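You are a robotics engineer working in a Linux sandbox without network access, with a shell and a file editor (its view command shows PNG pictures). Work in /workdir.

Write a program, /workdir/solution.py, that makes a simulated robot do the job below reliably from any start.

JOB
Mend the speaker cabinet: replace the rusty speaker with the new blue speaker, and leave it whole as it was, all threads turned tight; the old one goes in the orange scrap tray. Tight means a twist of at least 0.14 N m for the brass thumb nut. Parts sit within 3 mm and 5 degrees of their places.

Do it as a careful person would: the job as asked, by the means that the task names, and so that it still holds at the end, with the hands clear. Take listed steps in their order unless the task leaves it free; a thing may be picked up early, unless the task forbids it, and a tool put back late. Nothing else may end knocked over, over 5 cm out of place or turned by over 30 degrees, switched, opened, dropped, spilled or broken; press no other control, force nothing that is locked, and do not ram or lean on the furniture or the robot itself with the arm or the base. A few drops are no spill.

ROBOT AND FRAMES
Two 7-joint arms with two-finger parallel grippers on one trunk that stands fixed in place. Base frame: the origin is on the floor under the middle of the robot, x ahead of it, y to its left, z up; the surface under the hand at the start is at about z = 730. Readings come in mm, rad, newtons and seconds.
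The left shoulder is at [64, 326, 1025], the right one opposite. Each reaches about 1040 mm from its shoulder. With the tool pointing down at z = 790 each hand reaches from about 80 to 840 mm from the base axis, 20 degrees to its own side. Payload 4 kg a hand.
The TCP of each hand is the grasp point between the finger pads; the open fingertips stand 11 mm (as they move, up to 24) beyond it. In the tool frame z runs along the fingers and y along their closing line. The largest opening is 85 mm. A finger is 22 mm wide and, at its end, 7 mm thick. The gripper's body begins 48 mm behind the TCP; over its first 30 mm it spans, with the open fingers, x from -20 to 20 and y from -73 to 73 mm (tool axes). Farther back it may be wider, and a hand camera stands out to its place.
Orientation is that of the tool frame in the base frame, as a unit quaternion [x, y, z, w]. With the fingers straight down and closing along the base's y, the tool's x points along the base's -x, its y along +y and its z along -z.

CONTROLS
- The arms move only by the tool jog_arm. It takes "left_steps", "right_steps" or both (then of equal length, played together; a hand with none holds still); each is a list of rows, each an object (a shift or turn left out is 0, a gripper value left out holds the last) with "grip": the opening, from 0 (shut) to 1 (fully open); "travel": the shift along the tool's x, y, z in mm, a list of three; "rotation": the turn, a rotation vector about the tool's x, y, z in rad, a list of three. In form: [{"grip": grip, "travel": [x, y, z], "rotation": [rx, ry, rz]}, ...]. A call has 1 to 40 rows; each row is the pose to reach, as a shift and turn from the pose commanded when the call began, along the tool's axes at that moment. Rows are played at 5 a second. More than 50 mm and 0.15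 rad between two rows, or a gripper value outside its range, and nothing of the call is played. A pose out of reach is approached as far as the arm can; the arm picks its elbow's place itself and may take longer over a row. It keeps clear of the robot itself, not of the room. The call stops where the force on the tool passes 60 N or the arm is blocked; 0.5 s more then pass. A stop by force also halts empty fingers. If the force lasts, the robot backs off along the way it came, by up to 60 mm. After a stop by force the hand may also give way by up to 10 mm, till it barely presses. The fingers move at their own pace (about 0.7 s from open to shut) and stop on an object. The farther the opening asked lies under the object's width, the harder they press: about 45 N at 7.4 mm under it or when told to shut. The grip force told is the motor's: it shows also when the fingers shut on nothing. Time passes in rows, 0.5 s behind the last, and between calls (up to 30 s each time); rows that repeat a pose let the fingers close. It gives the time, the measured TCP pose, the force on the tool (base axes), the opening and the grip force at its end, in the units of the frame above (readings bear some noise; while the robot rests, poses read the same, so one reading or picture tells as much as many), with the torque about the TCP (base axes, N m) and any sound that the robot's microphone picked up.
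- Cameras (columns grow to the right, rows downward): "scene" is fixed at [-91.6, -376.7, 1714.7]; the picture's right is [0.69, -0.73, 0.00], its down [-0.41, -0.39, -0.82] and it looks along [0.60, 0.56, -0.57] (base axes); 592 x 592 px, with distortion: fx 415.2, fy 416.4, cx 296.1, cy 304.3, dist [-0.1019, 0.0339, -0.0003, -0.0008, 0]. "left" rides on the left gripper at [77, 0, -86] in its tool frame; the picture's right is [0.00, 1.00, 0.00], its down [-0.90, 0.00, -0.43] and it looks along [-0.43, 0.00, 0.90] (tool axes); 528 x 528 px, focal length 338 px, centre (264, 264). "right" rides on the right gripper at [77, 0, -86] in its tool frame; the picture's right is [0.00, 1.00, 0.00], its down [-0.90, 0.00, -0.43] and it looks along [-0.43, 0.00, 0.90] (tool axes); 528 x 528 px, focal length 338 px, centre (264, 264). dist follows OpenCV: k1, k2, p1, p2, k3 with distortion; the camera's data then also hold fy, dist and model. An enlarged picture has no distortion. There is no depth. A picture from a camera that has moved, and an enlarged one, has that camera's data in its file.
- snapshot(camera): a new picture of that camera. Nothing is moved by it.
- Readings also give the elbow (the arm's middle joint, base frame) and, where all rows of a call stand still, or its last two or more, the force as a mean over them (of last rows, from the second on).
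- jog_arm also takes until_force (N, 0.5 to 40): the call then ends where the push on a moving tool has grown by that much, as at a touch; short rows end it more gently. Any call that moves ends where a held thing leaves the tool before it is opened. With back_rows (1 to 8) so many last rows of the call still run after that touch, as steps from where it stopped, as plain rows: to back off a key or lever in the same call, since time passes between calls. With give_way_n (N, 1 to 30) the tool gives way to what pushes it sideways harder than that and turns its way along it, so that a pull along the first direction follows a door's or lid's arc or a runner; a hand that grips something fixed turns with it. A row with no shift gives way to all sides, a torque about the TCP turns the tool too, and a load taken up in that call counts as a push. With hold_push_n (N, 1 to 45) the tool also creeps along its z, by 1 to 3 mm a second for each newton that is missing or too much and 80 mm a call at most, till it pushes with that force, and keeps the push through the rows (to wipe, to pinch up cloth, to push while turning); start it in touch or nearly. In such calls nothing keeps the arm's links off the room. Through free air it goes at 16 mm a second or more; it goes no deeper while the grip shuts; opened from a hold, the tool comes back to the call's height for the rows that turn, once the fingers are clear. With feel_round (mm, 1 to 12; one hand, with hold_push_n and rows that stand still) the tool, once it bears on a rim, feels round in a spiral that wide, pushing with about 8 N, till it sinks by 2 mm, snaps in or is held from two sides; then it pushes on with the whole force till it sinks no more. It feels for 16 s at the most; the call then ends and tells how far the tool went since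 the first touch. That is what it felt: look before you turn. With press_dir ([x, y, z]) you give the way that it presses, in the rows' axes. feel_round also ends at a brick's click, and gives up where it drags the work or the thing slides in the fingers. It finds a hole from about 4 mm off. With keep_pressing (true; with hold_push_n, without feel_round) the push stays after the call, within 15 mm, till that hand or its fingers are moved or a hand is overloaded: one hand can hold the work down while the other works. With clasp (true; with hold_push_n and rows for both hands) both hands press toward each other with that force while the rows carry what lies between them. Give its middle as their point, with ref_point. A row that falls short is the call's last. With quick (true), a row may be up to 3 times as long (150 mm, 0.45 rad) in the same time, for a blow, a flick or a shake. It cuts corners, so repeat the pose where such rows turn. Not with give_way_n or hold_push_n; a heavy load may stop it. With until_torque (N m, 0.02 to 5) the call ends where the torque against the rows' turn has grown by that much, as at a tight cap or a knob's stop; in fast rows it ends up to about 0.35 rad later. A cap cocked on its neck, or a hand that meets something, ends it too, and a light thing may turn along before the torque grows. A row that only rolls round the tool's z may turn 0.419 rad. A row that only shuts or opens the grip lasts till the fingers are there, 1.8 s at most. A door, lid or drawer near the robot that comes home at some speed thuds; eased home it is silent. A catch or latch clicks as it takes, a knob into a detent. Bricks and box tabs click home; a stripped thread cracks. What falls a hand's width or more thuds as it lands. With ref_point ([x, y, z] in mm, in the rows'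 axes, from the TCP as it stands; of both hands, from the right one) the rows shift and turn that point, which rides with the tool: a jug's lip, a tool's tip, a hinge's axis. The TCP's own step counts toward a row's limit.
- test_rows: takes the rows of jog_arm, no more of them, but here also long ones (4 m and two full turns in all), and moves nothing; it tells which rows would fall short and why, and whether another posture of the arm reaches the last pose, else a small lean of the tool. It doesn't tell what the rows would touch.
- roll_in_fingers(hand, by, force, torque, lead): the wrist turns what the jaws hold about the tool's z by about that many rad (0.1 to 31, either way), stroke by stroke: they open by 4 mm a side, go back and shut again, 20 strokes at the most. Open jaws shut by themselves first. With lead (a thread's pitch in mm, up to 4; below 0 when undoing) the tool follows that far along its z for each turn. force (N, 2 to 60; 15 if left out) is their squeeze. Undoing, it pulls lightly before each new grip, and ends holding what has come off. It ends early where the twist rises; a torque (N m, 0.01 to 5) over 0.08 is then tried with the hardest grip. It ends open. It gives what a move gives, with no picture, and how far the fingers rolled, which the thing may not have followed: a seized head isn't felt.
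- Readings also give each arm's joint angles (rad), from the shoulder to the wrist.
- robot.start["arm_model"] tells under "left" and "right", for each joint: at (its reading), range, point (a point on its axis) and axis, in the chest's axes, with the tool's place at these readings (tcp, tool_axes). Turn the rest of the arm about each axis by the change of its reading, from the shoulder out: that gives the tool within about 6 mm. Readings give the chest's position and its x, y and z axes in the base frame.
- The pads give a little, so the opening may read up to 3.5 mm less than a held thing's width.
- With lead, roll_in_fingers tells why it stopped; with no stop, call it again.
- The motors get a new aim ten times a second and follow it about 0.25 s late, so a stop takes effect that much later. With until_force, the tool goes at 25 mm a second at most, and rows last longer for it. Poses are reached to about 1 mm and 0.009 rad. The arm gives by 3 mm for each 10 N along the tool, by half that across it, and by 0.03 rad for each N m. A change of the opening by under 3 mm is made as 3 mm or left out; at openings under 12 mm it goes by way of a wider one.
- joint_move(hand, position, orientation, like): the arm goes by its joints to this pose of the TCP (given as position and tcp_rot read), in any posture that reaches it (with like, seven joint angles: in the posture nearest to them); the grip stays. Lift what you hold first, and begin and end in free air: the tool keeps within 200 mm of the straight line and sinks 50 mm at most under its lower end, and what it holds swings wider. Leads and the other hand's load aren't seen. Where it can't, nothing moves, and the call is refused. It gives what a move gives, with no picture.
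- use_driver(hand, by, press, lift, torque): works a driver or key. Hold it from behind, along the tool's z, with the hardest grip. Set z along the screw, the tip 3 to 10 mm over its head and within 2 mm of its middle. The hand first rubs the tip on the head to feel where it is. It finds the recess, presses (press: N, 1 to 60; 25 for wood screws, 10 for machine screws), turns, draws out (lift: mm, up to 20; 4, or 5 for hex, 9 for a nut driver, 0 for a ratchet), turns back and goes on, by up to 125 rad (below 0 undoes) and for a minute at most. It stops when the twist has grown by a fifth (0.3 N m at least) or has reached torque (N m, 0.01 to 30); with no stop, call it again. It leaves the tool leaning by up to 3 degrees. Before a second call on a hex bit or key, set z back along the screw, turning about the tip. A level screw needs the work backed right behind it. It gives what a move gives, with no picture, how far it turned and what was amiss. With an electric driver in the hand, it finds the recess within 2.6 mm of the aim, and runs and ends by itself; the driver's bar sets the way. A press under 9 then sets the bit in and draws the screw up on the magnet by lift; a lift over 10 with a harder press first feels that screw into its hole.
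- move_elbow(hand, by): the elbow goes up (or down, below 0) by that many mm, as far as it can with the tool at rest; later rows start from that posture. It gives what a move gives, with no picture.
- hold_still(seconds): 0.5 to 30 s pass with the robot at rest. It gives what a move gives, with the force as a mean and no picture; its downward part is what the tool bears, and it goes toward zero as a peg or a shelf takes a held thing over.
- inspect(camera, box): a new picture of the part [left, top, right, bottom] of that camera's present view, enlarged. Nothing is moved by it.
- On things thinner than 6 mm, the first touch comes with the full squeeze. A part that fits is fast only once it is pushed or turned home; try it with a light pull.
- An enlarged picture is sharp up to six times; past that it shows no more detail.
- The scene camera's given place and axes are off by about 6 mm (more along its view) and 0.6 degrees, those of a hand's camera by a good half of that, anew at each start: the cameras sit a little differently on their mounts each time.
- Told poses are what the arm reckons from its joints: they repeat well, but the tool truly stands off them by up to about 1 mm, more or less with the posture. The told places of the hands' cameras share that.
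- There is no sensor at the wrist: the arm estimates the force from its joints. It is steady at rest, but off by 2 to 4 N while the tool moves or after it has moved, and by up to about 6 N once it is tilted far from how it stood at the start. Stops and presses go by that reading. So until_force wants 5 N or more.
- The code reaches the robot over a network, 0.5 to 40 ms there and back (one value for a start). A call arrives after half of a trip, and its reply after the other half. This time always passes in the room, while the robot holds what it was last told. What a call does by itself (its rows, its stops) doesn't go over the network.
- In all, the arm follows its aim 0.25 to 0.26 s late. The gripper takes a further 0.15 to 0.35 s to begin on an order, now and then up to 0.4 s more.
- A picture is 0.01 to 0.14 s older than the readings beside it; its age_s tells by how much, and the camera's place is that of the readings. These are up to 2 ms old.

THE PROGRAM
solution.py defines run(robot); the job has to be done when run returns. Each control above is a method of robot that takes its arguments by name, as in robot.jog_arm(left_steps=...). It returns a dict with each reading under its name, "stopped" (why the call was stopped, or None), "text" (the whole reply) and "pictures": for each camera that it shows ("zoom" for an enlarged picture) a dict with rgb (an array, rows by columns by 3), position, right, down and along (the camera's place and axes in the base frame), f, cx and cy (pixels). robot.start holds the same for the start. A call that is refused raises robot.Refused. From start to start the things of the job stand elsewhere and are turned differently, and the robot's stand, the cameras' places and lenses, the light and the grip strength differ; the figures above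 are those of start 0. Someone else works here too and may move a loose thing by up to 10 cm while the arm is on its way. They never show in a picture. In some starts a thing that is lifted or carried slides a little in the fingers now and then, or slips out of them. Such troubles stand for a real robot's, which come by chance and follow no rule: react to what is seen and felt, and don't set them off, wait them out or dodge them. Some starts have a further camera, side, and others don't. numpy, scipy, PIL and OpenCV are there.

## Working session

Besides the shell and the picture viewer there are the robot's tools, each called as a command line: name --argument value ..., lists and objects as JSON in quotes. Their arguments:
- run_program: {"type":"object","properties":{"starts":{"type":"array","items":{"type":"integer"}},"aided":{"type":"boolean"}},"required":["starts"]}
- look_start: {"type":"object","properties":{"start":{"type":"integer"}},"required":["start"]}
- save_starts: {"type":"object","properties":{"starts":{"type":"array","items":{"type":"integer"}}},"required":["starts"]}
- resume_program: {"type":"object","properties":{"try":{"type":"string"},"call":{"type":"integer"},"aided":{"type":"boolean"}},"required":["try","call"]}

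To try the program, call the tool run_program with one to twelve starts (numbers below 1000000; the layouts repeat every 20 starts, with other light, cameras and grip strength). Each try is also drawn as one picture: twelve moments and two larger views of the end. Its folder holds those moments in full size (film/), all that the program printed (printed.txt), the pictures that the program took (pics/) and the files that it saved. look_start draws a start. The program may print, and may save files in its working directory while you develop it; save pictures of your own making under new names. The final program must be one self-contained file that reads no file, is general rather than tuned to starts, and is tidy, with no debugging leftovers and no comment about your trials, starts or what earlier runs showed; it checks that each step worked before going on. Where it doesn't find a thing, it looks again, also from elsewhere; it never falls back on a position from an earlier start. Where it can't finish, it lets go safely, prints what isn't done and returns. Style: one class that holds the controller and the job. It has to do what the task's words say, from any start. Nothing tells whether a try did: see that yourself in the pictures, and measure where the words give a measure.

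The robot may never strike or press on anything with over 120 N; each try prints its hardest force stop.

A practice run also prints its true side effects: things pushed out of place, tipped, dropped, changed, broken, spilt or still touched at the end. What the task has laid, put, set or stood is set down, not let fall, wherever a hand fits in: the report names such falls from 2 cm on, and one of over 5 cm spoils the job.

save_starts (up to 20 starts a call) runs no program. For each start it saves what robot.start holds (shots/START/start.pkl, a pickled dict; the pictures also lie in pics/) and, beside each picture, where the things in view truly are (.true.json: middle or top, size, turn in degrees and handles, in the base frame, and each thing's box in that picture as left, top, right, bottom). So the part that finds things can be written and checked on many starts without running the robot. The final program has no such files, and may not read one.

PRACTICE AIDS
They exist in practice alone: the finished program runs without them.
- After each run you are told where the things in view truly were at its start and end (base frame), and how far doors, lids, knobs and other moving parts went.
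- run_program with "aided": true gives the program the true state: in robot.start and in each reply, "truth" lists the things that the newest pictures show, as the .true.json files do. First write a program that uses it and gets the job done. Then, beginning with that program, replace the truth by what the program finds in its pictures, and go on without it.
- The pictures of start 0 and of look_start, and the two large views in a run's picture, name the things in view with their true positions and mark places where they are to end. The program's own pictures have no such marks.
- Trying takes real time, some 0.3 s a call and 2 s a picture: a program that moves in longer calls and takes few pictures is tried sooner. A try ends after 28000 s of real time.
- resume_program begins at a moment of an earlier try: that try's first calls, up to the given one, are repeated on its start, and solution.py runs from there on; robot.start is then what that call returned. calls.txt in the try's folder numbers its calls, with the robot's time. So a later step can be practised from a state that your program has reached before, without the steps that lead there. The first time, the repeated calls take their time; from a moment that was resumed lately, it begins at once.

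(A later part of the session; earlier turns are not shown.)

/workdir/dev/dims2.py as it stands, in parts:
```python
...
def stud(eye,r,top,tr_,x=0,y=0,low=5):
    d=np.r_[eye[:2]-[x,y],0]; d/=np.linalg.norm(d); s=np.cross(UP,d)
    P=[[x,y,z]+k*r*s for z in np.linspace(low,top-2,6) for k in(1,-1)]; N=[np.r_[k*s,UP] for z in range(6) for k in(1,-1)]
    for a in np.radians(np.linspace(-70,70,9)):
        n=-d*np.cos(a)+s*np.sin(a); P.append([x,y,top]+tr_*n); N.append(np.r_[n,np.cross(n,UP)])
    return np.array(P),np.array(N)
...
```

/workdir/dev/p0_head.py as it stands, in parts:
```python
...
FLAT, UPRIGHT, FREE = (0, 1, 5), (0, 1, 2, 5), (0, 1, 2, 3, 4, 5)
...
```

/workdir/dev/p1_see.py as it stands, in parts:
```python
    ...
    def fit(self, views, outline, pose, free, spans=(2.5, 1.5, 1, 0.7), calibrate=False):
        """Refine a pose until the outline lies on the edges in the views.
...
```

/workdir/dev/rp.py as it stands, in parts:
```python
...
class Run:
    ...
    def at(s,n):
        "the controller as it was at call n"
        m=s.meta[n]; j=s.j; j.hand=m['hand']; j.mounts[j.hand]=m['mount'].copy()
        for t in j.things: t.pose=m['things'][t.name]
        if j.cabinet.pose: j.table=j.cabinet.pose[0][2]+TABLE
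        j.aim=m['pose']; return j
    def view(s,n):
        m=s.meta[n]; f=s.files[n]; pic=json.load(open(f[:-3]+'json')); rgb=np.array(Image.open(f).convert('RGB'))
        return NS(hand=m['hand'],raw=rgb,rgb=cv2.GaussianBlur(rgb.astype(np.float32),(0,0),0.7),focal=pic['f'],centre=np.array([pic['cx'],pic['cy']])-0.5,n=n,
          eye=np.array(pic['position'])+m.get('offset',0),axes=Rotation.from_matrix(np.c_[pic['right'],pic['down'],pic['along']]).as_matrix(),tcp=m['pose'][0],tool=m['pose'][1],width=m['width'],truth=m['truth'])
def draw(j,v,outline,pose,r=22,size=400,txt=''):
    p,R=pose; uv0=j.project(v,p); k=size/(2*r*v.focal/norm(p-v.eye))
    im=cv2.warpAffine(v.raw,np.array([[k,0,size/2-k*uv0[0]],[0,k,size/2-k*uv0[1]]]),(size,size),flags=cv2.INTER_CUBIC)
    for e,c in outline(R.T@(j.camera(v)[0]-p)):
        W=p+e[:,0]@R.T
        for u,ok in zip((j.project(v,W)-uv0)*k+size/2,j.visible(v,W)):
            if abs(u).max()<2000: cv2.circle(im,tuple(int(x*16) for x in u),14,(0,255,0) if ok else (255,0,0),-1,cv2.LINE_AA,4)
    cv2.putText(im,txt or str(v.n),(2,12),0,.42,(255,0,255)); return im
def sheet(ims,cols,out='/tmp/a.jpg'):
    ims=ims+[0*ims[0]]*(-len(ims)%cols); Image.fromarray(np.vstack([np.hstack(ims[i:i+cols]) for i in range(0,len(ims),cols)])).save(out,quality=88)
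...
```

View /workdir/runs/013_start14/film.png

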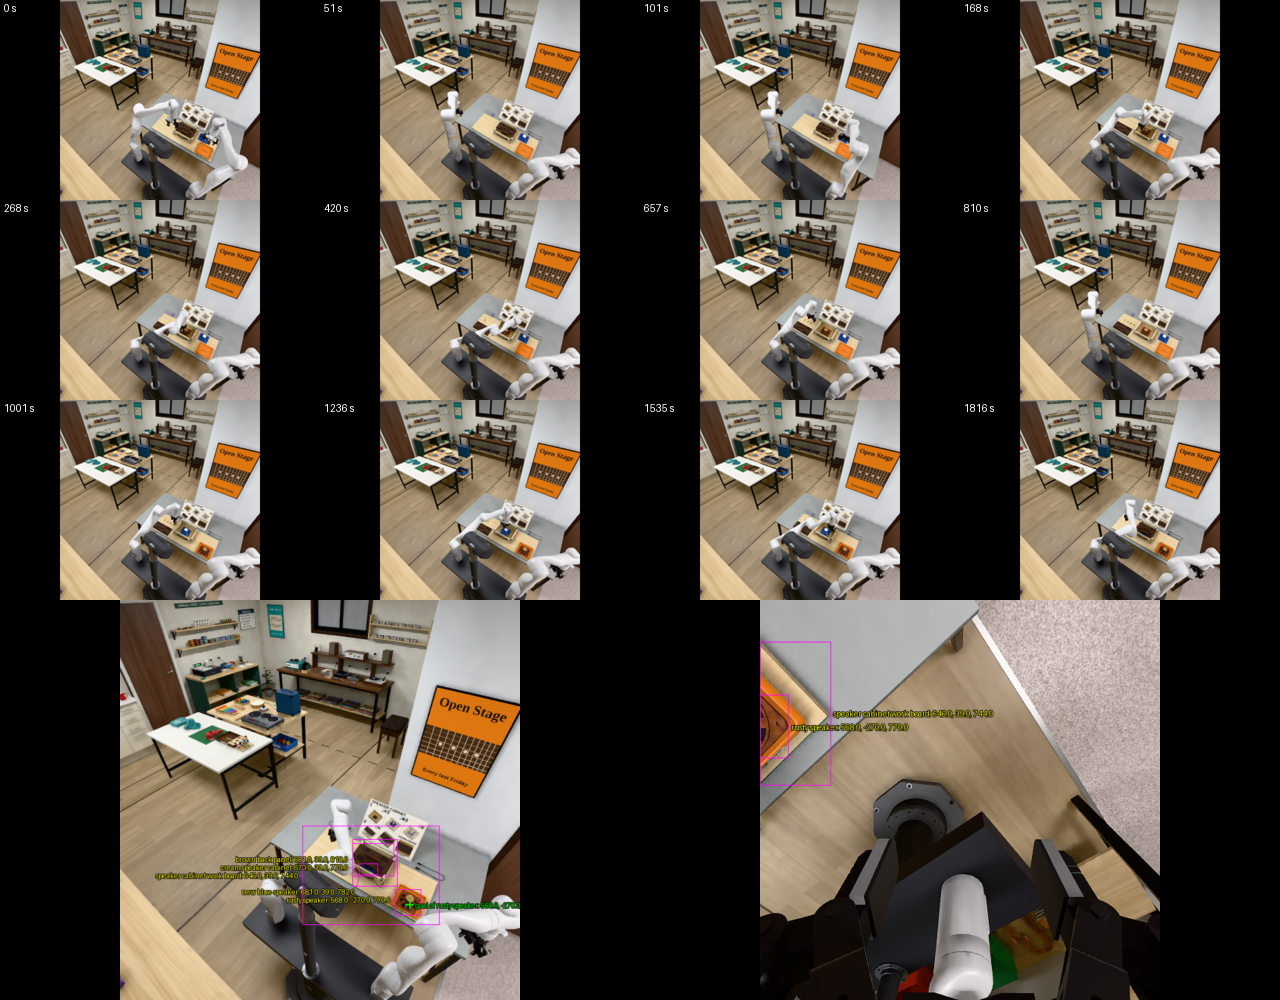

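```bash
cd /workdir; cp solution.py dev/sol_013.py; for s in 0 1 14 5; do echo "#### $s"; grep -E "====|>|short|mount|heard|roll|REFUSED|Error|hold_push" runs/013_start$s/log.txt | grep -v "^   search" | cut -c1-200 > /tmp/l$s.txt; wc -l /tmp/l$s.txt; done; cat /tmp/l14.txt
```

```text
#### 0
89 /tmp/l0.txt
#### 1
96 /tmp/l1.txt
#### 14
101 /tmp/l14.txt
#### 5
94 /tmp/l5.txt
==== step 0 call 0
   > calibrate the back panel True [681.   40.3 817.8] yaw 0.1 lean 0.0 head 0 [8, 11, 14, 18, 21, 24, 27] 0.92 0.87 0.87 0.88 0.88 0.89 0.86 0.87
   mount [ 3.  -1.4 -0.7  3.   3.1 -4.2] [0. 0. 0.]
==== step 1 call 27
   > calibrate the back panel True [681.   40.3 817.8] yaw 0.1 lean 0.0 head 0 [33, 36, 39, 42, 45, 48, 51] 0.87 0.91 0.85 0.89 0.84 0.86 0.80 0.86
   mount [-2.2 -1.8  2.4 -0.2 -1.4 -3. ] [ 0.3 -1.1 -0.1]
   > measure the new speaker True [ 736.  -199.9  742.2] yaw 90.2 lean 0.0 head -129 [57, 61] 0.89 0.89 0.90 0.90 0.89 0.89 0.89 0.90
   > measure the scrap tray True [ 567.8 -270.3  742.2] yaw 0.1 lean 0.3 head -98 [67, 71] 0.82 0.71 0.82 0.83 0.68 0.83 0.70 0.71
==== step 2 call 71
   > measure the back panel True [681.   40.2 817.7] yaw 0.2 lean 0.2 head -44 [77, 81] 0.90 0.87 0.88 0.89 0.88 0.87 0.88 0.89
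   > refine the back panel True [680.9  40.3 817.7] yaw 0.1 lean 0.2 head -44 [86] 0.88
  89  132.4 l jog_ 8 [680.8  40.1 861.9] [90.2  0.1  0.1] F [ 1.7  1.6 -3.4] w 18.0 q [ 0.3  0.6  1.4 -1.9]  ['heard: pop']
   short -0.5 [0.6 0.2]
   > measure the back panel True [554.7 330.7 756.7] yaw 0.2 lean 0.1 head 13 [99, 103] 0.82 0.82 0.83 0.82 0.83 0.82 0.79 0.82
==== step 3 call 103
   > measure nut 1 True [631.7  89.4 774.6] yaw 0.0 lean 0.2 head -51 [106, 110] 0.90 0.90 0.70 0.73 0.90 0.90 0.48 0.73
   short -0.3 [-0.2 -0.1]
   > measure nut 1 True [689.6 375.  754.9] yaw 0.0 lean 0.1 head -84 [158, 162] 0.91 0.93 0.69 0.68 0.92 0.93 0.71 0.68
==== step 4 call 162
   > measure nut 2 True [730.   -8.9 774.1] yaw 0.0 lean 2.5 head 151 [166, 169] 0.83 0.79 0.51 0.63 0.80 0.79 0.50 0.63
   short -1.2 [ 0.1 -0.6]
   > measure nut 2 True [689.4 323.7 754.8] yaw -0.0 lean 0.1 head -108 [264, 268] 0.89 0.88 0.71 0.71 0.91 0.88 0.61 0.52
==== step 5 call 268
   > measure nut 3 True [729.2  89.1 774.5] yaw 0.0 lean 0.1 head -162 [272, 275] 0.86 0.87 0.46 0.73 0.85 0.87 0.51 0.73
   short 0.2 [-0.1  0.1]
   > measure nut 3 True [689.6 275.2 755.1] yaw 0.0 lean 0.0 head -113 [323, 327] 0.90 0.94 0.70 0.64 0.90 0.94 0.67 0.64
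==== step 6 call 327
   > measure nut 4 True [631.4  -8.9 774.9] yaw 0.0 lean 0.1 head -179 [331, 335] 0.81 0.77 0.61 0.69 0.81 0.77 0.44 0.69
   short 0.1 [-0.1  0.4]
   > measure nut 4 True [690.3 225.4 755.2] yaw 0.0 lean 0.1 head -98 [385, 389] 0.94 0.94 0.72 0.72 0.95 0.94 0.67 0.72
==== step 7 call 389
   > measure the scrap tray True [ 567.9 -270.1  742.5] yaw 0.2 lean 0.0 head -100 [395, 398] 0.75 0.72 0.75 0.78 0.74 0.78 0.79 0.72
   > measure the rusty speaker True [680.   39.8 758. ] yaw 0.1 lean 0.1 head -90 [401, 404] 0.81 0.81 0.80 0.81 0.81 0.81 0.31 0.35
   > refine the rusty speaker True [680.   40.2 758. ] yaw 0.1 lean 0.1 head -90 [408] 0.80
   > refine the scrap tray True [ 568.2 -269.6  742.5] yaw 0.1 lean 0.0 head -100 [416] 0.97
   > refine the rusty speaker True [ 567.3 -268.8  786.4] yaw 0.2 lean 0.3 head 115 [418] 0.94
   short -0.2 [-0.3 -0.1]
   > measure the scrap tray True [ 568.  -269.9  742.3] yaw 0.1 lean 0.1 head -65 [426, 430] 0.84 0.86 0.83 0.81 0.80 0.86 0.89 0.81
   > measure the rusty speaker True [ 568.1 -269.9  746.2] yaw 0.2 lean 0.1 head -37 [433, 437] 0.84 0.84 0.85 0.85 0.85 0.84 0.84 0.85
==== step 8 call 437
   > measure the new speaker True [ 736.  -200.   742.1] yaw 0.1 lean 0.0 head -148 [440, 444] 0.88 0.89 0.89 0.88 0.90 0.89 0.90 0.89
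   > register the cabinet True [680.2  40.  758.8] yaw 0.1 lean 0.0 head 0 [447, 450] 0.78
   > refine the new speaker False [ 736.1 -200.1  742.1] yaw 0.6 lean 0.0 head -147 [455] 0.06
    raise RuntimeError(f"{thing.name} is no longer where it was")
RuntimeError: the new speaker is no longer where it was
   > measure the new speaker False [ 749.3 -199.9  760.9] yaw 4.4 lean 0.6 head -121 [462, 465] 0.20 0.10 0.12 0.11 0.14 0.10 0.19 0.10
 466  918.2 r jog_ 9 [ 726.5 -192.3  930. ] [-102.3   11.1    0.4] F [-0.5 -0.7  0.5] w 85.1 q [ 1.   0.   1.9 -2. ]  ['right hand out of reach, approached as far as the arm can: row 5 (row 5: joint 4
   > measure the new speaker True [ 752.  -252.1  742.1] yaw 1.8 lean 0.1 head -100 [471, 475] 0.83 0.86 0.83 0.86 0.84 0.86 0.83 0.86
   > register the cabinet True [680.3  39.9 758.8] yaw 0.1 lean 0.0 head 0 [478, 481] 0.84
   > refine the new speaker True [ 752.1 -252.1  742.1] yaw 1.7 lean 0.1 head -100 [486] 0.87
   > refine the new speaker True [680.5  41.2 789. ] yaw 0.2 lean 0.2 head 166 [494] 0.91
   short -0.0 [0.6 0.3]
 497  961.5 r jog_ 6 [677.8  37.9 812.3] [13.8 15.2  0.1] F [ 2.8 -0.6  3.5] w 53.2 q [ 0.4  1.   0.9 -0.2] {'hold_push_n': 8} 
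   > measure the new speaker True [680.1  39.4 758.7] yaw -0.0 lean 0.1 head -153 [505, 509] 0.86 0.85 0.85 0.33 0.87 0.85 0.87 0.86
==== step 9 call 509
   > measure nut 4 True [690.  225.3 755.2] yaw 0.0 lean 0.2 head -111 [513, 519] 0.86 0.87 0.66 0.72 0.84 0.87 0.70 0.72
   > refine nut 4 True [690.3 225.2 755.2] yaw 0.0 lean 0.2 head -111 [523] 0.93
   > refine the stud True [631.   -8.9 758.8] yaw 0.1 lean 0.0 head 0 [531] 0.90
   > refine nut 4 True [630.4  -8.2 811.8] yaw -21.5 lean 1.3 head 93 [533] 0.98
   short -2.5 [-0.1  0.7]
   > refine nut 4 True [631.1  -8.9 794.7] yaw -21.5 lean 1.0 head 110 [539] 0.94
   short 6.5 [ 0.3 -0.9]
 543 1030.0 l jog_ 6 [631.8  -8.6 802.4] [-70.8  -1.7  -0.6] F [-0.4  0.9  0.6] w 19.6 q [-0.1  0.8  1.3  0.6] {'hold_push_n': 8, 'feel_round': 3} ['the left tool went since the first touch: [-0.2, 3.
 575 1150.2 l roll 0 [631.7  -8.2 797.3] [11.5 -0.3  0.1] F [ 0.1  1.4 -1.3] w 29.3 q [ 0.8  0.9  1.3 -0.4]  ['fingers rolled: 3.351', 'strokes: 4', 'stopped: the twist at the wrist rose to the torque
   > measure nut 4 True [631.2  -8.7 774.9] yaw 0.0 lean 0.2 head 156 [581, 585] 0.85 0.84 0.51 0.69 0.85 0.84 0.41 0.69
==== step 10 call 585
   > measure nut 3 True [689.6 275.1 754.9] yaw -0.0 lean 0.0 head -86 [589, 593] 0.88 0.90 0.75 0.74 0.87 0.90 0.69 0.74
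   > refine nut 3 True [689.7 275.2 754.9] yaw 0.0 lean 0.0 head -86 [597] 0.96
   > refine the stud True [729.1  89.7 758.8] yaw 0.1 lean 0.0 head 0 [605] 0.95
   > refine nut 3 True [728.   89.7 813. ] yaw -15.0 lean 1.0 head 116 [607] 0.96
   short -1.6 [0.  0.5]
 641 1310.5 l roll 0 [729.3  89.1 797.5] [-122.9   -0.2   -0. ] F [-1.1  1.1  0.8] w 29.3 q [0.2 0.5 1.4 1.9]  ['fingers rolled: 2.251', 'strokes: 3', 'stopped: the twist at the wrist rose to the torq
   > measure nut 3 True [729.3  89.  774.7] yaw 0.0 lean 0.0 head 66 [648, 651] 0.86 0.88 0.54 0.73 0.85 0.88 0.49 0.73
==== step 11 call 651
   > measure nut 2 True [689.4 323.7 754.6] yaw -0.0 lean 0.2 head -101 [655, 659] 0.88 0.93 0.70 0.70 0.89 0.93 0.56 0.50
   > refine nut 2 True [689.4 324.  754.6] yaw -0.1 lean 0.2 head -101 [663] 0.71
   > refine the stud True [729.1  -9.3 758.8] yaw 0.1 lean 0.0 head 0 [671] 0.82
   > refine nut 2 True [729.4  -9.2 814.5] yaw -26.2 lean 1.2 head 156 [673] 0.56
   short -0.3 [0.1 0.1]
 746 1540.2 l roll 0 [727.5  -7.9 798.7] [-55.5   5.9   2.8] F [-0.2  0.9 -1.4] w 29.3 q [0.1 0.4 1.3 0.5]  ['fingers rolled: 0.506', 'strokes: 1']
 753 1557.7 l roll 0 [727.5  -8.  798. ] [-56.    6.1   3.7] F [ 0.2  1.7 -0.8] w 29.3 q [0.  0.5 1.3 0.5]  ['fingers rolled: 0.506', 'strokes: 1']
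 760 1581.4 l roll 0 [727.4  -7.8 799.1] [-33.3   7.2   0.6] F [-0.1  1.7 -0.5] w 27.9 q [-0.   0.5  1.3  0.1]  ['fingers rolled: 0.035', 'strokes: 2', 'stopped: the twist at the wrist rose to the tor
   > measure nut 2 True [729.2  -9.2 774.8] yaw 0.0 lean 1.0 head -113 [766, 769] 0.80 0.82 0.54 0.69 0.76 0.82 0.52 0.69
==== step 12 call 769
   > measure nut 1 True [689.6 374.9 754.6] yaw -0.0 lean 0.1 head -49 [774, 778] 0.94 0.97 0.70 0.66 0.94 0.97 0.73 0.66
   > refine nut 1 True [689.6 375.1 754.6] yaw 0.0 lean 0.1 head -49 [783] 0.97
   > refine the stud True [631.4  89.3 758.8] yaw 0.1 lean 0.0 head 0 [791] 0.95
   > refine nut 1 True [630.7  90.6 813.5] yaw -26.9 lean 0.9 head 126 [793] 0.94
   short -1.9 [-0.4  0.4]
 827 1743.6 l roll 0 [631.5  89.1 797.6] [-127.    -0.3    0.2] F [-0.1  2.4  0.8] w 29.3 q [0.4 1.1 1.1 2. ]  ['fingers rolled: 2.74', 'strokes: 4', 'stopped: the twist at the wrist rose to the torqu
   > measure nut 1 True [631.3  88.6 774.9] yaw 0.0 lean 0.1 head -68 [834, 838] 0.88 0.86 0.47 0.67 0.87 0.86 0.50 0.55
==== step 13 call 838
   > register the cabinet True [680.5  39.7 758.8] yaw -0.0 lean 0.0 head 0 [841, 845] 0.71
==== step 14 call 845
   > measure the back panel True [554.8 330.2 756.2] yaw 0.2 lean 0.3 head 1 [848, 852] 0.82 0.84 0.85 0.87 0.85 0.84 0.86 0.87
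   > refine the back panel True [554.9 330.1 756.2] yaw 0.2 lean 0.3 head 1 [856] 0.84
   > refine the back panel True [680.2  40.1 842. ] yaw 0.3 lean 0.2 head -158 [863] 0.92
   short 1.7 [-0.3  0.2]
 866 1797.6 l jog_ 6 [681.   40.  844.3] [89.8 -0.6  0.5] F [-2.7  0.5 13. ] w 18.0 q [ 1.3  0.7  1.7 -1.6] {'hold_push_n': 15} ['heard: snap']
   > measure the back panel True [680.5  39.6 817.8] yaw -0.1 lean 0.1 head -66 [872, 876] 0.89 0.89 0.89 0.89 0.89 0.89 0.89 0.89
==== step 15 call 876
```

```bash
cd /workdir && awk '$1>=735 && $1<=763' runs/013_start14/log.txt | cut -c1-330; grep -E "^ (46[5-7]|53[3-9]|54[0-5]) " runs/013_start14/log.txt | cut -c1-420; for s in 0 1 5; do echo "## $s"; grep -E "short|heard|roll|hold_push|False|Error|mount|refine (nut|the stud|the new)" /tmp/l$s.txt | cut -c1-190| sed -e 's/ q \[[^]]*\]//' -e 's/yaw.*lean/lean/' -e 's/head.*\] / /'; done
```

```text
 735 1510.7 l jog_16 [729.2  -3.9 799.8] [-86.8  14.8  -0.4] F [-0.1  1.2  1.1] w 19.1 q [-0.1  0.4  1.3  1.2]  
 736 1511.8 l jog_ 1 [728.8  -4.6 799.8] [-86.9  14.8  -0.2] F [ 0.1  0.1 -1.1] w 29.3 q [-0.1  0.4  1.3  1.2]  
 737 1515.8 l jog_17 [724.5 -12.  799.2] [32.9 14.6  0.3] F [-0.7  0.3 -1.8] w 29.3 q [ 0.6  0.5  1.3 -1.1]  
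 738 1517.1 l jog_ 1 [724.8 -11.9 799.5] [32.9 14.4  0.2] F [-0.4  0.  -2. ] w 19.6 q [ 0.6  0.5  1.3 -1.1]  
 739 1520.8 l jog_16 [729.3  -3.3 799. ] [-86.8  14.9  -0.4] F [-0.8  4.8 -0.1] w 19.6 q [-0.1  0.4  1.3  1.2]  
 740 1522.0 l jog_ 1 [729.   -4.9 799. ] [-86.8  14.9  -0.4] F [0.  1.9 0.1] w 29.7 q [-0.1  0.4  1.3  1.2]  
 741 1525.9 l jog_17 [725.  -12.1 799.5] [33.1 14.8  0.5] F [ 1.1  1.8 -0.7] w 29.7 q [ 0.5  0.4  1.3 -1.1]  
 742 1527.5 l jog_ 1 [725.  -12.2 799.8] [33.  14.8  0.5] F [ 0.9  1.7 -0.5] w 18.0 q [ 0.5  0.4  1.3 -1.1]  
 743 1531.3 l jog_16 [729.2  -3.3 799.1] [-87.1  14.7  -0.3] F [-0.7  3.7  0.8] w 18.0 q [-0.1  0.4  1.3  1.2]  
 744 1532.4 l jog_ 1 [729.1  -4.4 798.9] [-86.9  14.8  -0.2] F [ 0.4  1.3 -0.3] w 29.7 q [-0.1  0.4  1.3  1.2]  
 745 1534.7 l jog_ 9 [727.2  -8.9 798.5] [-27.2   6.6  -0.3] F [-1.8  0.4  0.3] w 29.7 q [0.2 0.5 1.3 0.1]  
 746 1540.2 l roll 0 [727.5  -7.9 798.7] [-55.5   5.9   2.8] F [-0.2  0.9 -1.4] w 29.3 q [0.1 0.4 1.3 0.5]  ['fingers rolled: 0.506', 'strokes: 1']
 747 1540.9 l jog_ 1 [727.5  -7.9 798.8] [-55.5   5.9   2.8] F [-0.3  0.8 -1.5] w 29.3 q [0.1 0.4 1.3 0.5]  
 748 1543.8 l jog_12 [725.2 -12.2 799.1] [33.1 15.1  0.1] F [ 0.   1.6 -1.8] w 29.3 q [ 0.5  0.5  1.3 -1.1]  
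 749 1545.0 l jog_ 1 [725.2 -11.8 799. ] [32.7 15.   0. ] F [-0.4  1.5 -1.5] w 19.1 q [ 0.5  0.5  1.3 -1.1]  
 750 1548.7 l jog_16 [728.9  -4.7 798.4] [-86.9  14.8   0.3] F [0.  0.8 0. ] w 18.0 q [-0.2  0.5  1.3  1.1]  
 751 1549.8 l jog_ 1 [728.9  -4.8 798.5] [-86.9  14.8   0.3] F [-1.   0.6  0. ] w 29.7 q [-0.2  0.5  1.3  1.1]  
 752 1552.3 l jog_ 9 [727.1  -8.7 797.8] [-27.1   6.8  -0. ] F [0.3 1.8 0.5] w 29.7 q [0.1 0.5 1.3 0. ]  
 753 1557.7 l roll 0 [727.5  -8.  798. ] [-56.    6.1   3.7] F [ 0.2  1.7 -0.8] w 29.3 q [0.  0.5 1.3 0.5]  ['fingers rolled: 0.506', 'strokes: 1']
 754 1558.4 l jog_ 1 [727.5  -8.  797.8] [-56.    6.1   3.7] F [ 0.2  1.7 -0.9] w 29.3 q [0.  0.5 1.3 0.5]  
 755 1561.4 l jog_12 [724.8 -12.4 798.9] [33.1 14.8 -0.2] F [ 0.3  0.9 -0.3] w 29.3 q [ 0.4  0.5  1.3 -1.1]  
 756 1562.5 l jog_ 1 [724.8 -12.2 799.4] [33.  14.8 -0.1] F [ 0.6  1.  -0.3] w 19.1 q [ 0.4  0.5  1.3 -1.1]  
 757 1566.2 l jog_16 [729.3  -4.4 799. ] [-86.5  15.1  -0.1] F [-0.6  1.7  1.8] w 19.1 q [-0.3  0.5  1.3  1.1]  
 758 1567.3 l jog_ 1 [728.6  -4.5 797.8] [-86.6  15.   -0.1] F [0.1 1.3 0.6] w 29.3 q [-0.3  0.5  1.3  1.1]  
 759 1569.8 l jog_ 9 [727.1  -9.  798.5] [-26.8   7.3  -0.1] F [ 0.2  1.4 -1.6] w 29.3 q [-0.   0.5  1.3 -0. ]  
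 760 1581.4 l roll 0 [727.4  -7.8 799.1] [-33.3   7.2   0.6] F [-0.1  1.7 -0.5] w 27.9 q [-0.   0.5  1.3  0.1]  ['fingers rolled: 0.035', 'strokes: 2', 'stopped: the twist at the wrist rose to the torque asked for']
 761 1582.2 l jog_ 1 [727.4  -7.8 799. ] [-33.3   7.2   0.6] F [-0.1  1.7 -0.4] w 27.9 q [-0.   0.5  1.3  0.1]  
 762 1583.0 l jog_ 1 [726.8  -8.  833.1] [-33.3   7.2   0.6] F [-0.3  1.2 -1. ] w 27.9 q [-0.   0.4  1.4  0.1]  
 763 1584.5 l jog_ 1 [727.5  -8.2 833.5] [-33.3   7.2   0.6] F [-0.4  1.1 -0.9] w 85.1 q [-0.   0.4  1.4  0.1]  
 466  918.2 r jog_ 9 [ 726.5 -192.3  930. ] [-102.3   11.1    0.4] F [-0.5 -0.7  0.5] w 85.1 q [ 1.   0.   1.9 -2. ]  ['right hand out of reach, approached as far as the arm can: row 5 (row 5: joint 4 at its end (1 is at the shoulder); short by 13.0 mm and 0.122 rad)']
 534 1014.6 l jog_ 2 [631.5 -10.2 815.4] [-70.8  -1.3   0.2] F [0.2 2.2 0.3] w 19.6 q [-0.1  0.8  1.3  0.6]  
 535 1016.4 l jog_ 9 [631.8 -10.2 809. ] [-70.8  -1.3   0.2] F [0.4 2.5 0.1] w 19.6 q [-0.1  0.8  1.3  0.6] {'until_force': 5} ["stopped in row 6 (left hand): the force on the tool changed by as much as was asked; the commanded pose now lies on the row's line, as far along as the tool got"]
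 536 1018.1 l jog_ 6 [631.8  -9.7 802.2] [-70.8  -1.2   0.1] F [-0.1  3.4  0.5] w 19.6 q [-0.1  0.8  1.2  0.6] {'until_force': 5} ["stopped in row 6 (left hand): the force on the tool changed by as much as was asked; the commanded pose now lies on the row's line, as far along as the tool got"]
 537 1019.5 l jog_ 4 [632.  -10.9 820.3] [-70.8  -1.1   0.1] F [-0.9  2.7 -1.6] w 19.6 q [-0.1  0.8  1.3  0.6]  
 540 1021.3 l jog_ 1 [631.9 -12.3 816. ] [-70.8  -2.   -0.2] F [-0.5  2.4 -0.1] w 19.6 q [-0.1  0.8  1.3  0.6]  
 541 1023.0 l jog_ 9 [631.7 -12.  810.8] [-70.6  -2.   -0.2] F [-0.8  2.2  0.9] w 19.6 q [-0.1  0.8  1.3  0.6] {'until_force': 5} ["stopped in row 6 (left hand): the force on the tool changed by as much as was asked; the commanded pose now lies on the row's line, as far along as the tool got"]
 542 1024.4 l jog_ 7 [632.1 -12.1 810.8] [-70.6  -2.   -0.2] F [-1.3  2.2  1.1] w 19.6 q [-0.1  0.8  1.3  0.6] {'until_force': 5} ["stopped in row 4 (left hand): the force on the tool changed by as much as was asked; the commanded pose now lies on the row's line, as far along as the tool got"]
 543 1030.0 l jog_ 6 [631.8  -8.6 802.4] [-70.8  -1.7  -0.6] F [-0.4  0.9  0.6] w 19.6 q [-0.1  0.8  1.3  0.6] {'hold_push_n': 8, 'feel_round': 3} ['the left tool went since the first touch: [-0.2, 3.5, -8.2]', 'stopped in row 6 (left hand): it sank and bears again, or is held from two sides; the commanded pose is now the measured one']
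 544 1031.1 l jog_ 1 [631.8  -8.5 802.4] [-70.8  -1.7  -0.6] F [-0.1  1.8  0.5] w 31.2 q [-0.1  0.8  1.3  0.6]  
 545 1035.6 l jog_20 [631.1  -8.5 802.5] [77.2 -0.2 -0.1] F [ 0.7  1.1 -1.8] w 31.2 q [ 0.4  0.9  1.2 -1.7]  
## 0
   mount [ 0.4  0.3  2.2  1.2  6.1 -1.3] [0. 0. 0.]
   mount [ 0.1 -0.8 -1.4 -2.6  1.9 -2.3] [-2.  -2.3 -0.3]
  88  132.0 l jog_ 8 [679.4 189.6 860.6] [90.3  0.   0.3] F [-0.7 -0.4 -0.5] w 18.0  ['heard: pop']
   short -0.6 [0.  0.2]
   short 0.1 [0.5 0. ]
   short -0.3 [ 0.1 -0.6]
   short -0.5 [0.3 0.6]
   short -0.6 [-0.1 -0. ]
   short 0.3 [1.  0.2]
   > refine the new speaker True [ 735.6 -126.2  741.1] lean 0.2  0.74
   > refine the new speaker True [679.4 190.2 788.9] lean 0.8  0.94
   short -0.3 [-0.2 -0.4]
 424  845.4 r jog_ 6 [676.2 186.8 812. ] [34.8 24.4 -0.1] F [-2.  -1.4  8.3] w 53.3 {'hold_push_n': 8} 
   > refine nut 4 True [688.3 374.1 754.2] lean 0.1  0.93
   > refine the stud True [629.7 140.1 758.3] lean 0.0  0.90
   > refine nut 4 True [629.3 139.9 811.9] lean 1.2  0.89
   short -1.9 [-0.2  0.6]
 494 1009.0 l roll 0 [630.8 140.2 797.2] [-123.9   -0.2   -0. ] F [0.1 2.  2.4] w 29.2  ['fingers rolled: 2.74', 'strokes: 3', 'stopped: the twist at the wrist rose to th
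   > refine nut 3 True [688.7 424.6 754. ] lean 0.1  0.97
   > refine the stud True [728.  237.9 758.3] lean 0.0  0.86
   > refine nut 3 True [727.4 239.  812.9] lean 0.9  0.98
   short -1.4 [-0.2  0.1]
 561 1166.3 l roll 0 [728.5 237.2 796.8] [-110.5   -0.1   -0.1] F [-0.6  0.3  0.9] w 29.2  ['fingers rolled: 2.251', 'strokes: 3', 'stopped: the twist at the wrist rose t
   > refine nut 2 True [687.8 473.6 753.6] lean 0.2  0.89
   > refine the stud True [727.7 139.5 758.3] lean 0.0  0.86
   > refine nut 2 True [728.7 139.5 813.7] lean 1.4  0.89
   short -1.4 [-0.3  0.6]
 629 1325.8 l roll 0 [728.4 139.6 796.9] [-119.3    0.1    0.4] F [ 0.9  1.4 -1.1] w 29.2  ['fingers rolled: 2.251', 'strokes: 3', 'stopped: the twist at the wrist rose t
   > refine nut 1 True [687.9 524.7 754.2] lean 0.8  0.93
   > refine the stud True [629.8 237.7 758.3] lean 0.0  0.82
   > refine nut 1 True [629.7 237.7 813.1] lean 1.1  0.94
   short -0.9 [-0.1  0. ]
 696 1486.8 l roll 0 [630.4 237.  796.8] [-114.5   -0.1    0.1] F [ 0.9  2.  -0.4] w 29.2  ['fingers rolled: 2.426', 'strokes: 4', 'stopped: the twist at the wrist rose t
   short 0.5 [0.1 0.1]
 735 1539.7 l jog_ 6 [679.3 188.2 843.1] [90.3 -0.2  0. ] F [-2.3 -1.1 14.3] w 18.0 {'hold_push_n': 15} ['heard: snap']
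## 1
   mount [-2.5  1.7 -2.1  2.8  1.1 -1.3] [0. 0. 0.]
   mount [ 2.6 -2.5  5.4 -0.6 -1.6 -4. ] [-1.2  0.8 -0.9]
  86  123.3 l jog_ 8 [680.7 139.5 862.1] [90.4  0.2 -0.1] F [-1.1 -0.8 -1.1] w 18.0  ['heard: pop']
   short 0.1 [0.5 0.4]
   short 0.3 [ 0.  -0.4]
   short 0.3 [-0.8  0.2]
   short -0.5 [ 0.2 -0.1]
   short -0.2 [ 0.1 -0.2]
   short -0.0 [1.2 0. ]
   > refine the new speaker True [ 811.8 -154.1  742.3] lean 1.7  0.91
   > refine the new speaker True [681.2 140.4 791.2] lean 1.0  0.88
   short -0.3 [-0.2  0.3]
 422  826.4 r jog_ 6 [676.8 140.9 814.3] [25.4 16.3 -1.1] F [-0.7 -1.1  4.2] w 54.0 {'hold_push_n': 8} 
   > refine nut 4 True [690.2 324.8 754.7] lean 0.1  0.96
   > refine the stud True [631.1  91.4 758.8] lean 0.0  0.90
   > refine nut 4 True [630.7  91.6 812. ] lean 0.8  0.96
   short -2.6 [-0.3  1.1]
   > refine nut 4 True [631.9  91.2 794.2] lean 0.8  0.93
   short -2.0 [0.2 0.8]
 496  992.8 l roll 0 [631.6  90.8 797.1] [-127.9   -0.3    0.2] F [-1.   0.  -0.1] w 29.2  ['fingers rolled: 2.723', 'strokes: 3', 'stopped: the twist at the wrist rose t
   > refine nut 3 True [689.7 375.2 754.6] lean 0.0  0.94
   > refine the stud True [728.9 189.2 758.8] lean 0.0  0.91
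   > refine nut 3 True [727.9 190.6 813.1] lean 0.9  0.98
   short -2.1 [-0.5  0.3]
 563 1156.4 l roll 0 [729.5 189.1 797.7] [-107.2   -0.1    0.1] F [0.3 0.5 0.3] w 29.2  ['fingers rolled: 2.234', 'strokes: 4', 'stopped: the twist at the wrist rose to t
   > refine nut 2 True [688.5 425.8 754.2] lean 0.1  0.97
   > refine the stud True [729.5  90.9 758.8] lean 0.0  0.86
   > refine nut 2 True [730.   91.1 816.6] lean 4.7  0.83
   short 9.8 [-0.7  0.3]
 600 1205.8 l jog_ 6 [730.5  95.1 796.3] [-60.1  -4.7  -0.3] F [-0.2  0.9  2. ] w 18.0 {'hold_push_n': 8, 'feel_round': 3} ['left hand out of reach, approached as far as 
   > refine nut 2 True [728.4  97.9 791.7] lean 2.7  0.93
   short 6.7 [0.2 0.1]
 607 1216.5 l jog_ 6 [729.1  88.1 799.6] [-59.5  -1.8   0. ] F [ 0.5 -0.4  1.8] w 18.0 {'hold_push_n': 8, 'feel_round': 3} ['the left tool went since the first touch: [-1
 639 1340.0 l roll 0 [729.1  89.3 797.6] [-123.7   -0.5    0.1] F [-0.7 -0.8  0.6] w 29.2  ['fingers rolled: 2.234', 'strokes: 3', 'stopped: the twist at the wrist rose t
   > refine nut 1 True [688.  474.  754.6] lean 0.3  0.97
   > refine the stud True [630.8 188.  758.8] lean 0.0  0.77
   > refine nut 1 True [630.6 189.6 813.4] lean 1.1  0.96
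   short -1.3 [-0.2  0.2]
 705 1499.1 l roll 0 [630.9 187.5 797.5] [-120.5   -0.4    0.1] F [-0.2 -0.4  0.3] w 29.2  ['fingers rolled: 2.426', 'strokes: 4', 'stopped: the twist at the wrist rose t
   short 1.4 [ 0.3 -0.1]
 744 1552.7 l jog_ 6 [680.1 139.1 843.5] [89.9 -0.2 -0. ] F [-4.6  0.4 13.4] w 18.0 {'hold_push_n': 15} ['heard: snap']
## 5
   mount [ 1.8  1.3 -2.9  2.   1.   2.3] [0. 0. 0.]
   mount [-2.5  1.   1.1  3.3  3.8  4.5] [-1.3 -3.  -1.2]
  85  125.5 l jog_ 8 [680.9 238.7 861.6] [89.4  0.1  0.1] F [ 0.5 -0.9 -2.3] w 17.8  ['heard: pop']
   short -0.4 [ 0.5 -0.3]
   short 0.4 [-0.3 -0. ]
   short -1.0 [-0.   0.4]
   short -1.6 [-0.3  0.1]
   short 0.1 [ 0.7 -0.6]
   short 0.2 [-0.2 -0.1]
   > refine the new speaker True [736.   24.2 742.6] lean 0.0  0.89
   > refine the new speaker True [680.3 238.9 789.6] lean 0.1  0.93
   short 0.2 [0.6 0. ]
 419  822.0 l jog_ 6 [678.3 239.1 813.1] [-23.6  15.2  -0.3] F [3.1 1.2 3. ] w 53.9 {'hold_push_n': 8} 
   > refine nut 4 True [692.  423.2 754.4] lean 0.1  0.96
   > refine the stud True [630.2 190.  758.8] lean 0.0  0.86
   > refine nut 4 True [629.3 191.1 813.1] lean 1.0  0.91
   short -1.2 [-0.2  0.4]
 485  972.7 l roll 0 [630.8 189.4 797.3] [-119.5   -0.2    0.1] F [ 1.8 -0.8 -2.2] w 29.0  ['fingers rolled: 2.426', 'strokes: 3', 'stopped: the twist at the wrist rose t
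   > refine nut 3 True [692.1 473.6 754.5] lean 0.5  0.97
   > refine the stud True [728.4 287.3 758.8] lean 0.0  0.95
   > refine nut 3 True [728.2 287.1 813.5] lean 1.6  0.98
   short -1.5 [-0.5  0.1]
 552 1138.1 l roll 0 [729.  287.1 798. ] [8.9 0.1 0.1] F [ 1.7 -0.7 -2.4] w 29.0  ['fingers rolled: 2.845', 'strokes: 4', 'stopped: the twist at the wrist rose to the tor
   > refine nut 2 True [692.7 523.8 754.2] lean 1.0  0.94
   > refine the stud True [728.6 189.2 758.8] lean 0.0  0.95
   > refine nut 2 True [730.  188.3 816.5] lean 3.6  0.89
   short 8.4 [-0.2  0.5]
 588 1185.0 l jog_ 6 [729.4 190.2 801.8] [-51.7  -1.4  -1.3] F [ 0.9 -1.  -1. ] w 17.8 {'hold_push_n': 8, 'feel_round': 3} ['the left tool went since the first touch: [0.
 620 1298.1 l roll 0 [728.5 188.9 796.3] [-115.6    0.4    0. ] F [-0.3 -0.5 -0.9] w 29.0  ['fingers rolled: 2.251', 'strokes: 3', 'stopped: the twist at the wrist rose t
   > refine nut 1 True [692.6 573.4 754.6] lean 0.1  0.90
    raise RuntimeError(f"{thing.name} slipped out of the fingers")
RuntimeError: nut 1 slipped out of the fingers
   > refine nut 1 True [693.1 573.9 754.3] lean 0.1  0.95
   > refine the stud True [630.3 287.3 758.8] lean 0.0  0.91
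   > refine nut 1 True [630.8 287.7 813.7] lean 0.7  0.94
   short -0.7 [-0.3 -0.1]
 707 1487.9 l roll 0 [631.1 287.3 797.9] [-115.1   -0.     0. ] F [ 0.1 -1.2 -0.3] w 29.0  ['fingers rolled: 2.862', 'strokes: 4', 'stopped: the twist at the wrist rose t
   short 0.2 [ 0.5 -0. ]
 747 1540.8 l jog_ 6 [680.  237.9 843.2] [89.8  0.2  0.2] F [-3.6 -0.1 13. ] w 17.8 {'hold_push_n': 15} ['heard: snap']
```

```bash
cd /workdir && awk '$1>=456 && $1<=473' runs/013_start14/log.txt | cut -c1-150; grep -h -i "reach" runs/013_start*/log.txt | cut -c1-520; grep -E "^ (59[5-9]|60[0-8]) " runs/013_start1/log.txt | cut -c1-150
```

```text
 456  902.4 r jog_ 1 [ 734.1 -201.   832.4] [20.9 14.9 -0.1] F [ 1.  -0.3  2.1] w 85.1 q [-0.1  1.2  0.8  0.2]  
 457  903.1 r jog_ 1 [ 733.5 -201.1  871.3] [20.9 14.8 -0.2] F [1.8 0.4 1.7] w 85.1 q [-0.1  1.1  0.9  0.2]  
 458  904.9 r jog_ 6 [ 520.1 -220.3 1000.1] [13.7 -0.   0. ] F [0.7 0.3 0.1] w 85.1 q [-0.1  1.5  1.3 -0. ]  
 459  905.9 r join 0 [ 520.7 -220.8 1040.5] [13.7 -0.   0. ] F [0.  0.1 0.9] w 85.1 q [-0.1  1.4  1.4 -0. ]  
 460  908.0 r jog_ 7 [ 745.9 -199.2  886.8] [11.   0.   0.1] F [-0.5 -0.1  1.3] w 85.1 q [-0.   0.4  1.6 -0. ]  
 463  913.5 r jog_19 [ 729.5 -208.1  886.5] [-129.1   -0.     0.3] F [0.6 0.4 1.2] w 85.1 q [ 0.3  0.6  1.5 -2.3]  
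 466  918.2 r jog_ 9 [ 726.5 -192.3  930. ] [-102.3   11.1    0.4] F [-0.5 -0.7  0.5] w 85.1 q [ 1.   0.   1.9 -2. ]  ['right hand out of reach, appro
 469  922.2 r jog_ 3 [ 734.6 -263.6  816.5] [-90.2  -7.1   1.8] F [-1.  -0.5  2.8] w 85.1 q [ 0.7  0.9  1.3 -1.3]  
 472  928.6 r jog_20 [ 740.1 -250.3  831.3] [54.6  2.4  1.4] F [ 0.6 -0.2  3.1] w 85.1 q [0.4 0.7 1.4 1. ]  
 473  930.5 r jog_ 6 [ 741.2 -246.7  836.4] [98.3  3.2 -1.2] F [ 0.  -0.2  2.1] w 85.1 q [0.2 0.7 1.3 1.7]  
 597 1197.8 l jog_ 3 [728.6  91.8 816.4] [-59.9  -2.4  -2.2] F [ 0.5 -0.2 -0.4] w 18.4 q [0.4 0.1 1.7 0.7]  ['left hand out of reach, approached as far as the arm can: row 3 (row 3: joint 4 at its end (1 is at the shoulder); short by 5.0 mm and 0.017 rad)']
 600 1205.8 l jog_ 6 [730.5  95.1 796.3] [-60.1  -4.7  -0.3] F [-0.2  0.9  2. ] w 18.0 q [0.4 0.  1.7 0.7] {'hold_push_n': 8, 'feel_round': 3} ['left hand out of reach, approached as far as the arm can: row 6 (row 6: joint 4 at its end (1 is at the shoulder); short by 0.0 mm and 0.0 rad)', 'the left tool went since the first touch: [2.3, 4.1, -13.4]', 'stopped in row 6 (left hand): it sank and bears again, or is held from two sides; the commanded pose is now the measured one']
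 466  918.2 r jog_ 9 [ 726.5 -192.3  930. ] [-102.3   11.1    0.4] F [-0.5 -0.7  0.5] w 85.1 q [ 1.   0.   1.9 -2. ]  ['right hand out of reach, approached as far as the arm can: row 5 (row 5: joint 4 at its end (1 is at the shoulder); short by 13.0 mm and 0.122 rad)']
 597 1197.8 l jog_ 3 [728.6  91.8 816.4] [-59.9  -2.4  -2.2] F [ 0.5 -0.2 -0.4] w 18.4 q [0.4 0.1 1.7 0.7]  ['left hand out of reach, approached as fa
 598 1199.6 l jog_ 9 [728.6  91.4 809.7] [-59.9  -2.4  -2.2] F [-1.   0.9  1.1] w 18.4 q [0.4 0.1 1.7 0.7] {'until_force': 5} ["stopped in row 6 (left
 599 1200.7 l jog_ 8 [728.9  91.4 809.7] [-60.   -2.6  -2.2] F [-0.8  0.1  1.9] w 18.4 q [0.4 0.1 1.7 0.7] {'until_force': 5} ["stopped in row 3 (left
 600 1205.8 l jog_ 6 [730.5  95.1 796.3] [-60.1  -4.7  -0.3] F [-0.2  0.9  2. ] w 18.0 q [0.4 0.  1.7 0.7] {'hold_push_n': 8, 'feel_round': 3} ['left 
 601 1207.1 l jog_ 4 [730.   94.7 813.4] [-60.1  -4.5   0. ] F [-0.8  0.7 -1.2] w 18.0 q [0.5 0.  1.8 0.7]  
 604 1209.1 l jog_ 1 [731.1  89.  812.5] [-59.7  -2.   -0.1] F [0.9 1.2 0. ] w 18.0 q [0.5 0.3 1.6 0.8]  
 605 1210.6 l jog_ 9 [731.1  88.8 807.9] [-59.6  -2.   -0.1] F [-1.4  1.7  1.7] w 18.0 q [0.4 0.3 1.6 0.8] {'until_force': 5} ["stopped in row 5 (left
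 606 1211.9 l jog_ 7 [730.9  88.8 807.9] [-59.6  -2.   -0.1] F [-1.2  1.2  1.8] w 18.0 q [0.4 0.3 1.6 0.8] {'until_force': 5} ["stopped in row 4 (left
 607 1216.5 l jog_ 6 [729.1  88.1 799.6] [-59.5  -1.8   0. ] F [ 0.5 -0.4  1.8] w 18.0 q [0.4 0.4 1.5 0.8] {'hold_push_n': 8, 'feel_round': 3} ['the l
 608 1217.6 l jog_ 1 [729.1  88.1 799.5] [-59.5  -1.8   0. ] F [-0.3 -0.8  1.7] w 30.0 q [0.4 0.4 1.5 0.8]  
```

```bash
cd /workdir/dev && grep -h -A1 "refine the stud" ../runs/013_start{0,1,5,14}/log.txt | grep "refine nut" | sed 's/.*head [-0-9]* //' | tr '\n' ' '; cat > t12.py <<'EOF'
from rp import *
import re
ims=[]
for s in (0,1,5,14):
    r=Run(f'013_start{s}'); L=open(r.dir+'log.txt').read()
    for name,n in re.findall(r'refine the stud.*\n   > refine (nut \d).*\[(\d+)\] ',L):
        n=int(n); j=r.at(n); v=r.view(n); nut=[t for t in j.nuts if t.name==name][0]; P=nut.pose
        a,qa=j.fit([v],nut.outline,P,FREE,(5,3.5,2.5,1.5,1,0.7))
        b,qb=j.fit([v],nut.outline,P,(2,3,4),(5,3.5,2.5,1.5,1,0.7))
        c,qc=j.fit([v],nut.outline,P,(0,1),(2.5,1.5,1,0.7))
        f=lambda p:'%s %s'%(((p[0]-P[0])@v.tool).round(1),(np.degrees(p[1][:,2]-P[1][:,2])@v.tool)[:2].round(1))
        print(s,name,f(a),'%.2f |'%qa,f(b),'%.2f |'%qb,f(c),'%.2f'%qc)
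        ims.append(draw(j,v,nut.outline,P,22,300,f'{s} {name}'))
sheet(ims,4)
EOF
python t12.py
```

```text
[459] 0.89 [527] 0.98 [594] 0.89 [662] 0.94 [457] 0.96 [529] 0.98 [596] 0.83 [671] 0.96 [451] 0.91 [518] 0.98 [584] 0.89 [674] 0.94 [533] 0.98 [607] 0.96 [673] 0.56 [793] 0.94 0 nut 4 [-0.6  0.4  1.6] [-1.   0.1] 0.89 | [-0.  -0.   0.8] [-0.9  2.1] 0.79 | [0.4 0.4 0. ] [0. 0.] 0.94
0 nut 3 [-0.6  0.3  1.2] [-0.8 -0.1] 0.98 | [-0.  -0.   0.5] [-1.   1.3] 0.83 | [0.2 0.3 0. ] [0. 0.] 0.96
0 nut 2 [-0.2  0.6  0.4] [-1.  -0.4] 0.89 | [-0.  -0.   0.2] [-1.1  2.3] 0.75 | [0.1 0.6 0. ] [0. 0.] 0.87
0 nut 1 [-0.   0.2  1. ] [-1.  -0.4] 0.94 | [-0. -0.  1.] [-1.2  0.6] 0.94 | [0.6 0.2 0. ] [0. 0.] 0.98
1 nut 4 [-1.3  0.1  2.7] [-0.7  0.1] 0.96 | [0.  0.  0.6] [0.4 0.2] 0.94 | [ 0.4  0.  -0. ] [0. 0.] 0.87
1 nut 3 [-1.1  0.1  1.8] [-0.8  0.2] 0.98 | [-0.   0.   0.1] [-0.1  0.3] 0.90 | [ 0.   0.1 -0. ] [0. 0.] 0.96
1 nut 2 [ 1.2 -1.  -1.9] [-3.3  3.3] 0.83 | [ 0.   0.  -0.4] [-2.8 -1.3] 0.72 | [-0.8 -0.2 -0. ] [0. 0.] 0.85
1 nut 1 [-0.9 -0.2  1.2] [-0.8 -0.1] 0.96 | [ 0.   0.  -0.2] [-0.3 -1.2] 0.85 | [-0.2 -0.2 -0. ] [0. 0.] 0.96
5 nut 4 [-1.   0.3  1.4] [-0.9 -0.2] 0.91 | [-0.  -0.   0.1] [-1.   1.2] 0.81 | [-0.1  0.3 -0. ] [0. 0.] 0.94
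5 nut 3 [-1.   0.6  1.5] [-1.3 -0.1] 0.98 | [-0.   0.   0.3] [-1.8  3.1] 0.71 | [ 0.   0.7 -0. ] [0. 0.] 0.98
5 nut 2 [ 0.9 -0.3 -0.8] [-2.5  2.8] 0.89 | [ 0.  0. -0.] [-0.8  1. ] 0.96 | [-0.   0.1  0. ] [0. 0.] 0.91
5 nut 1 [-0.1  0.2  0.3] [-0.5  0.1] 0.94 | [-0. -0.  0.] [-0.4  0.5] 0.91 | [0.  0.2 0. ] [0. 0.] 0.91
14 nut 4 [-1.6  0.2  3. ] [-1.  -0.1] 0.98 | [-0.  -0.   0.8] [-0.6  1.1] 0.87 | [0.5 0.3 0. ] [0. 0.] 0.89
14 nut 3 [-1.2 -0.   1.8] [-0.7  0. ] 0.96 | [ 0.  0. -0.] [0.1 0.1] 0.94 | [-0.  0.  0.] [0. 0.] 0.92
14 nut 2 [-0.   0.4  0.2] [-0.6  0.8] 0.56 | [-0.2 -0.   0.7] [-2.1  3. ] 0.57 | [0.1 0.6 0. ] [0. 0.] 0.62
14 nut 1 [-1.1  0.4  1.8] [-0.9  0.2] 0.94 | [-0.  -0.   0.5] [-1.2  2.2] 0.80 | [0.1 0.4 0. ] [0. 0.] 0.95
```

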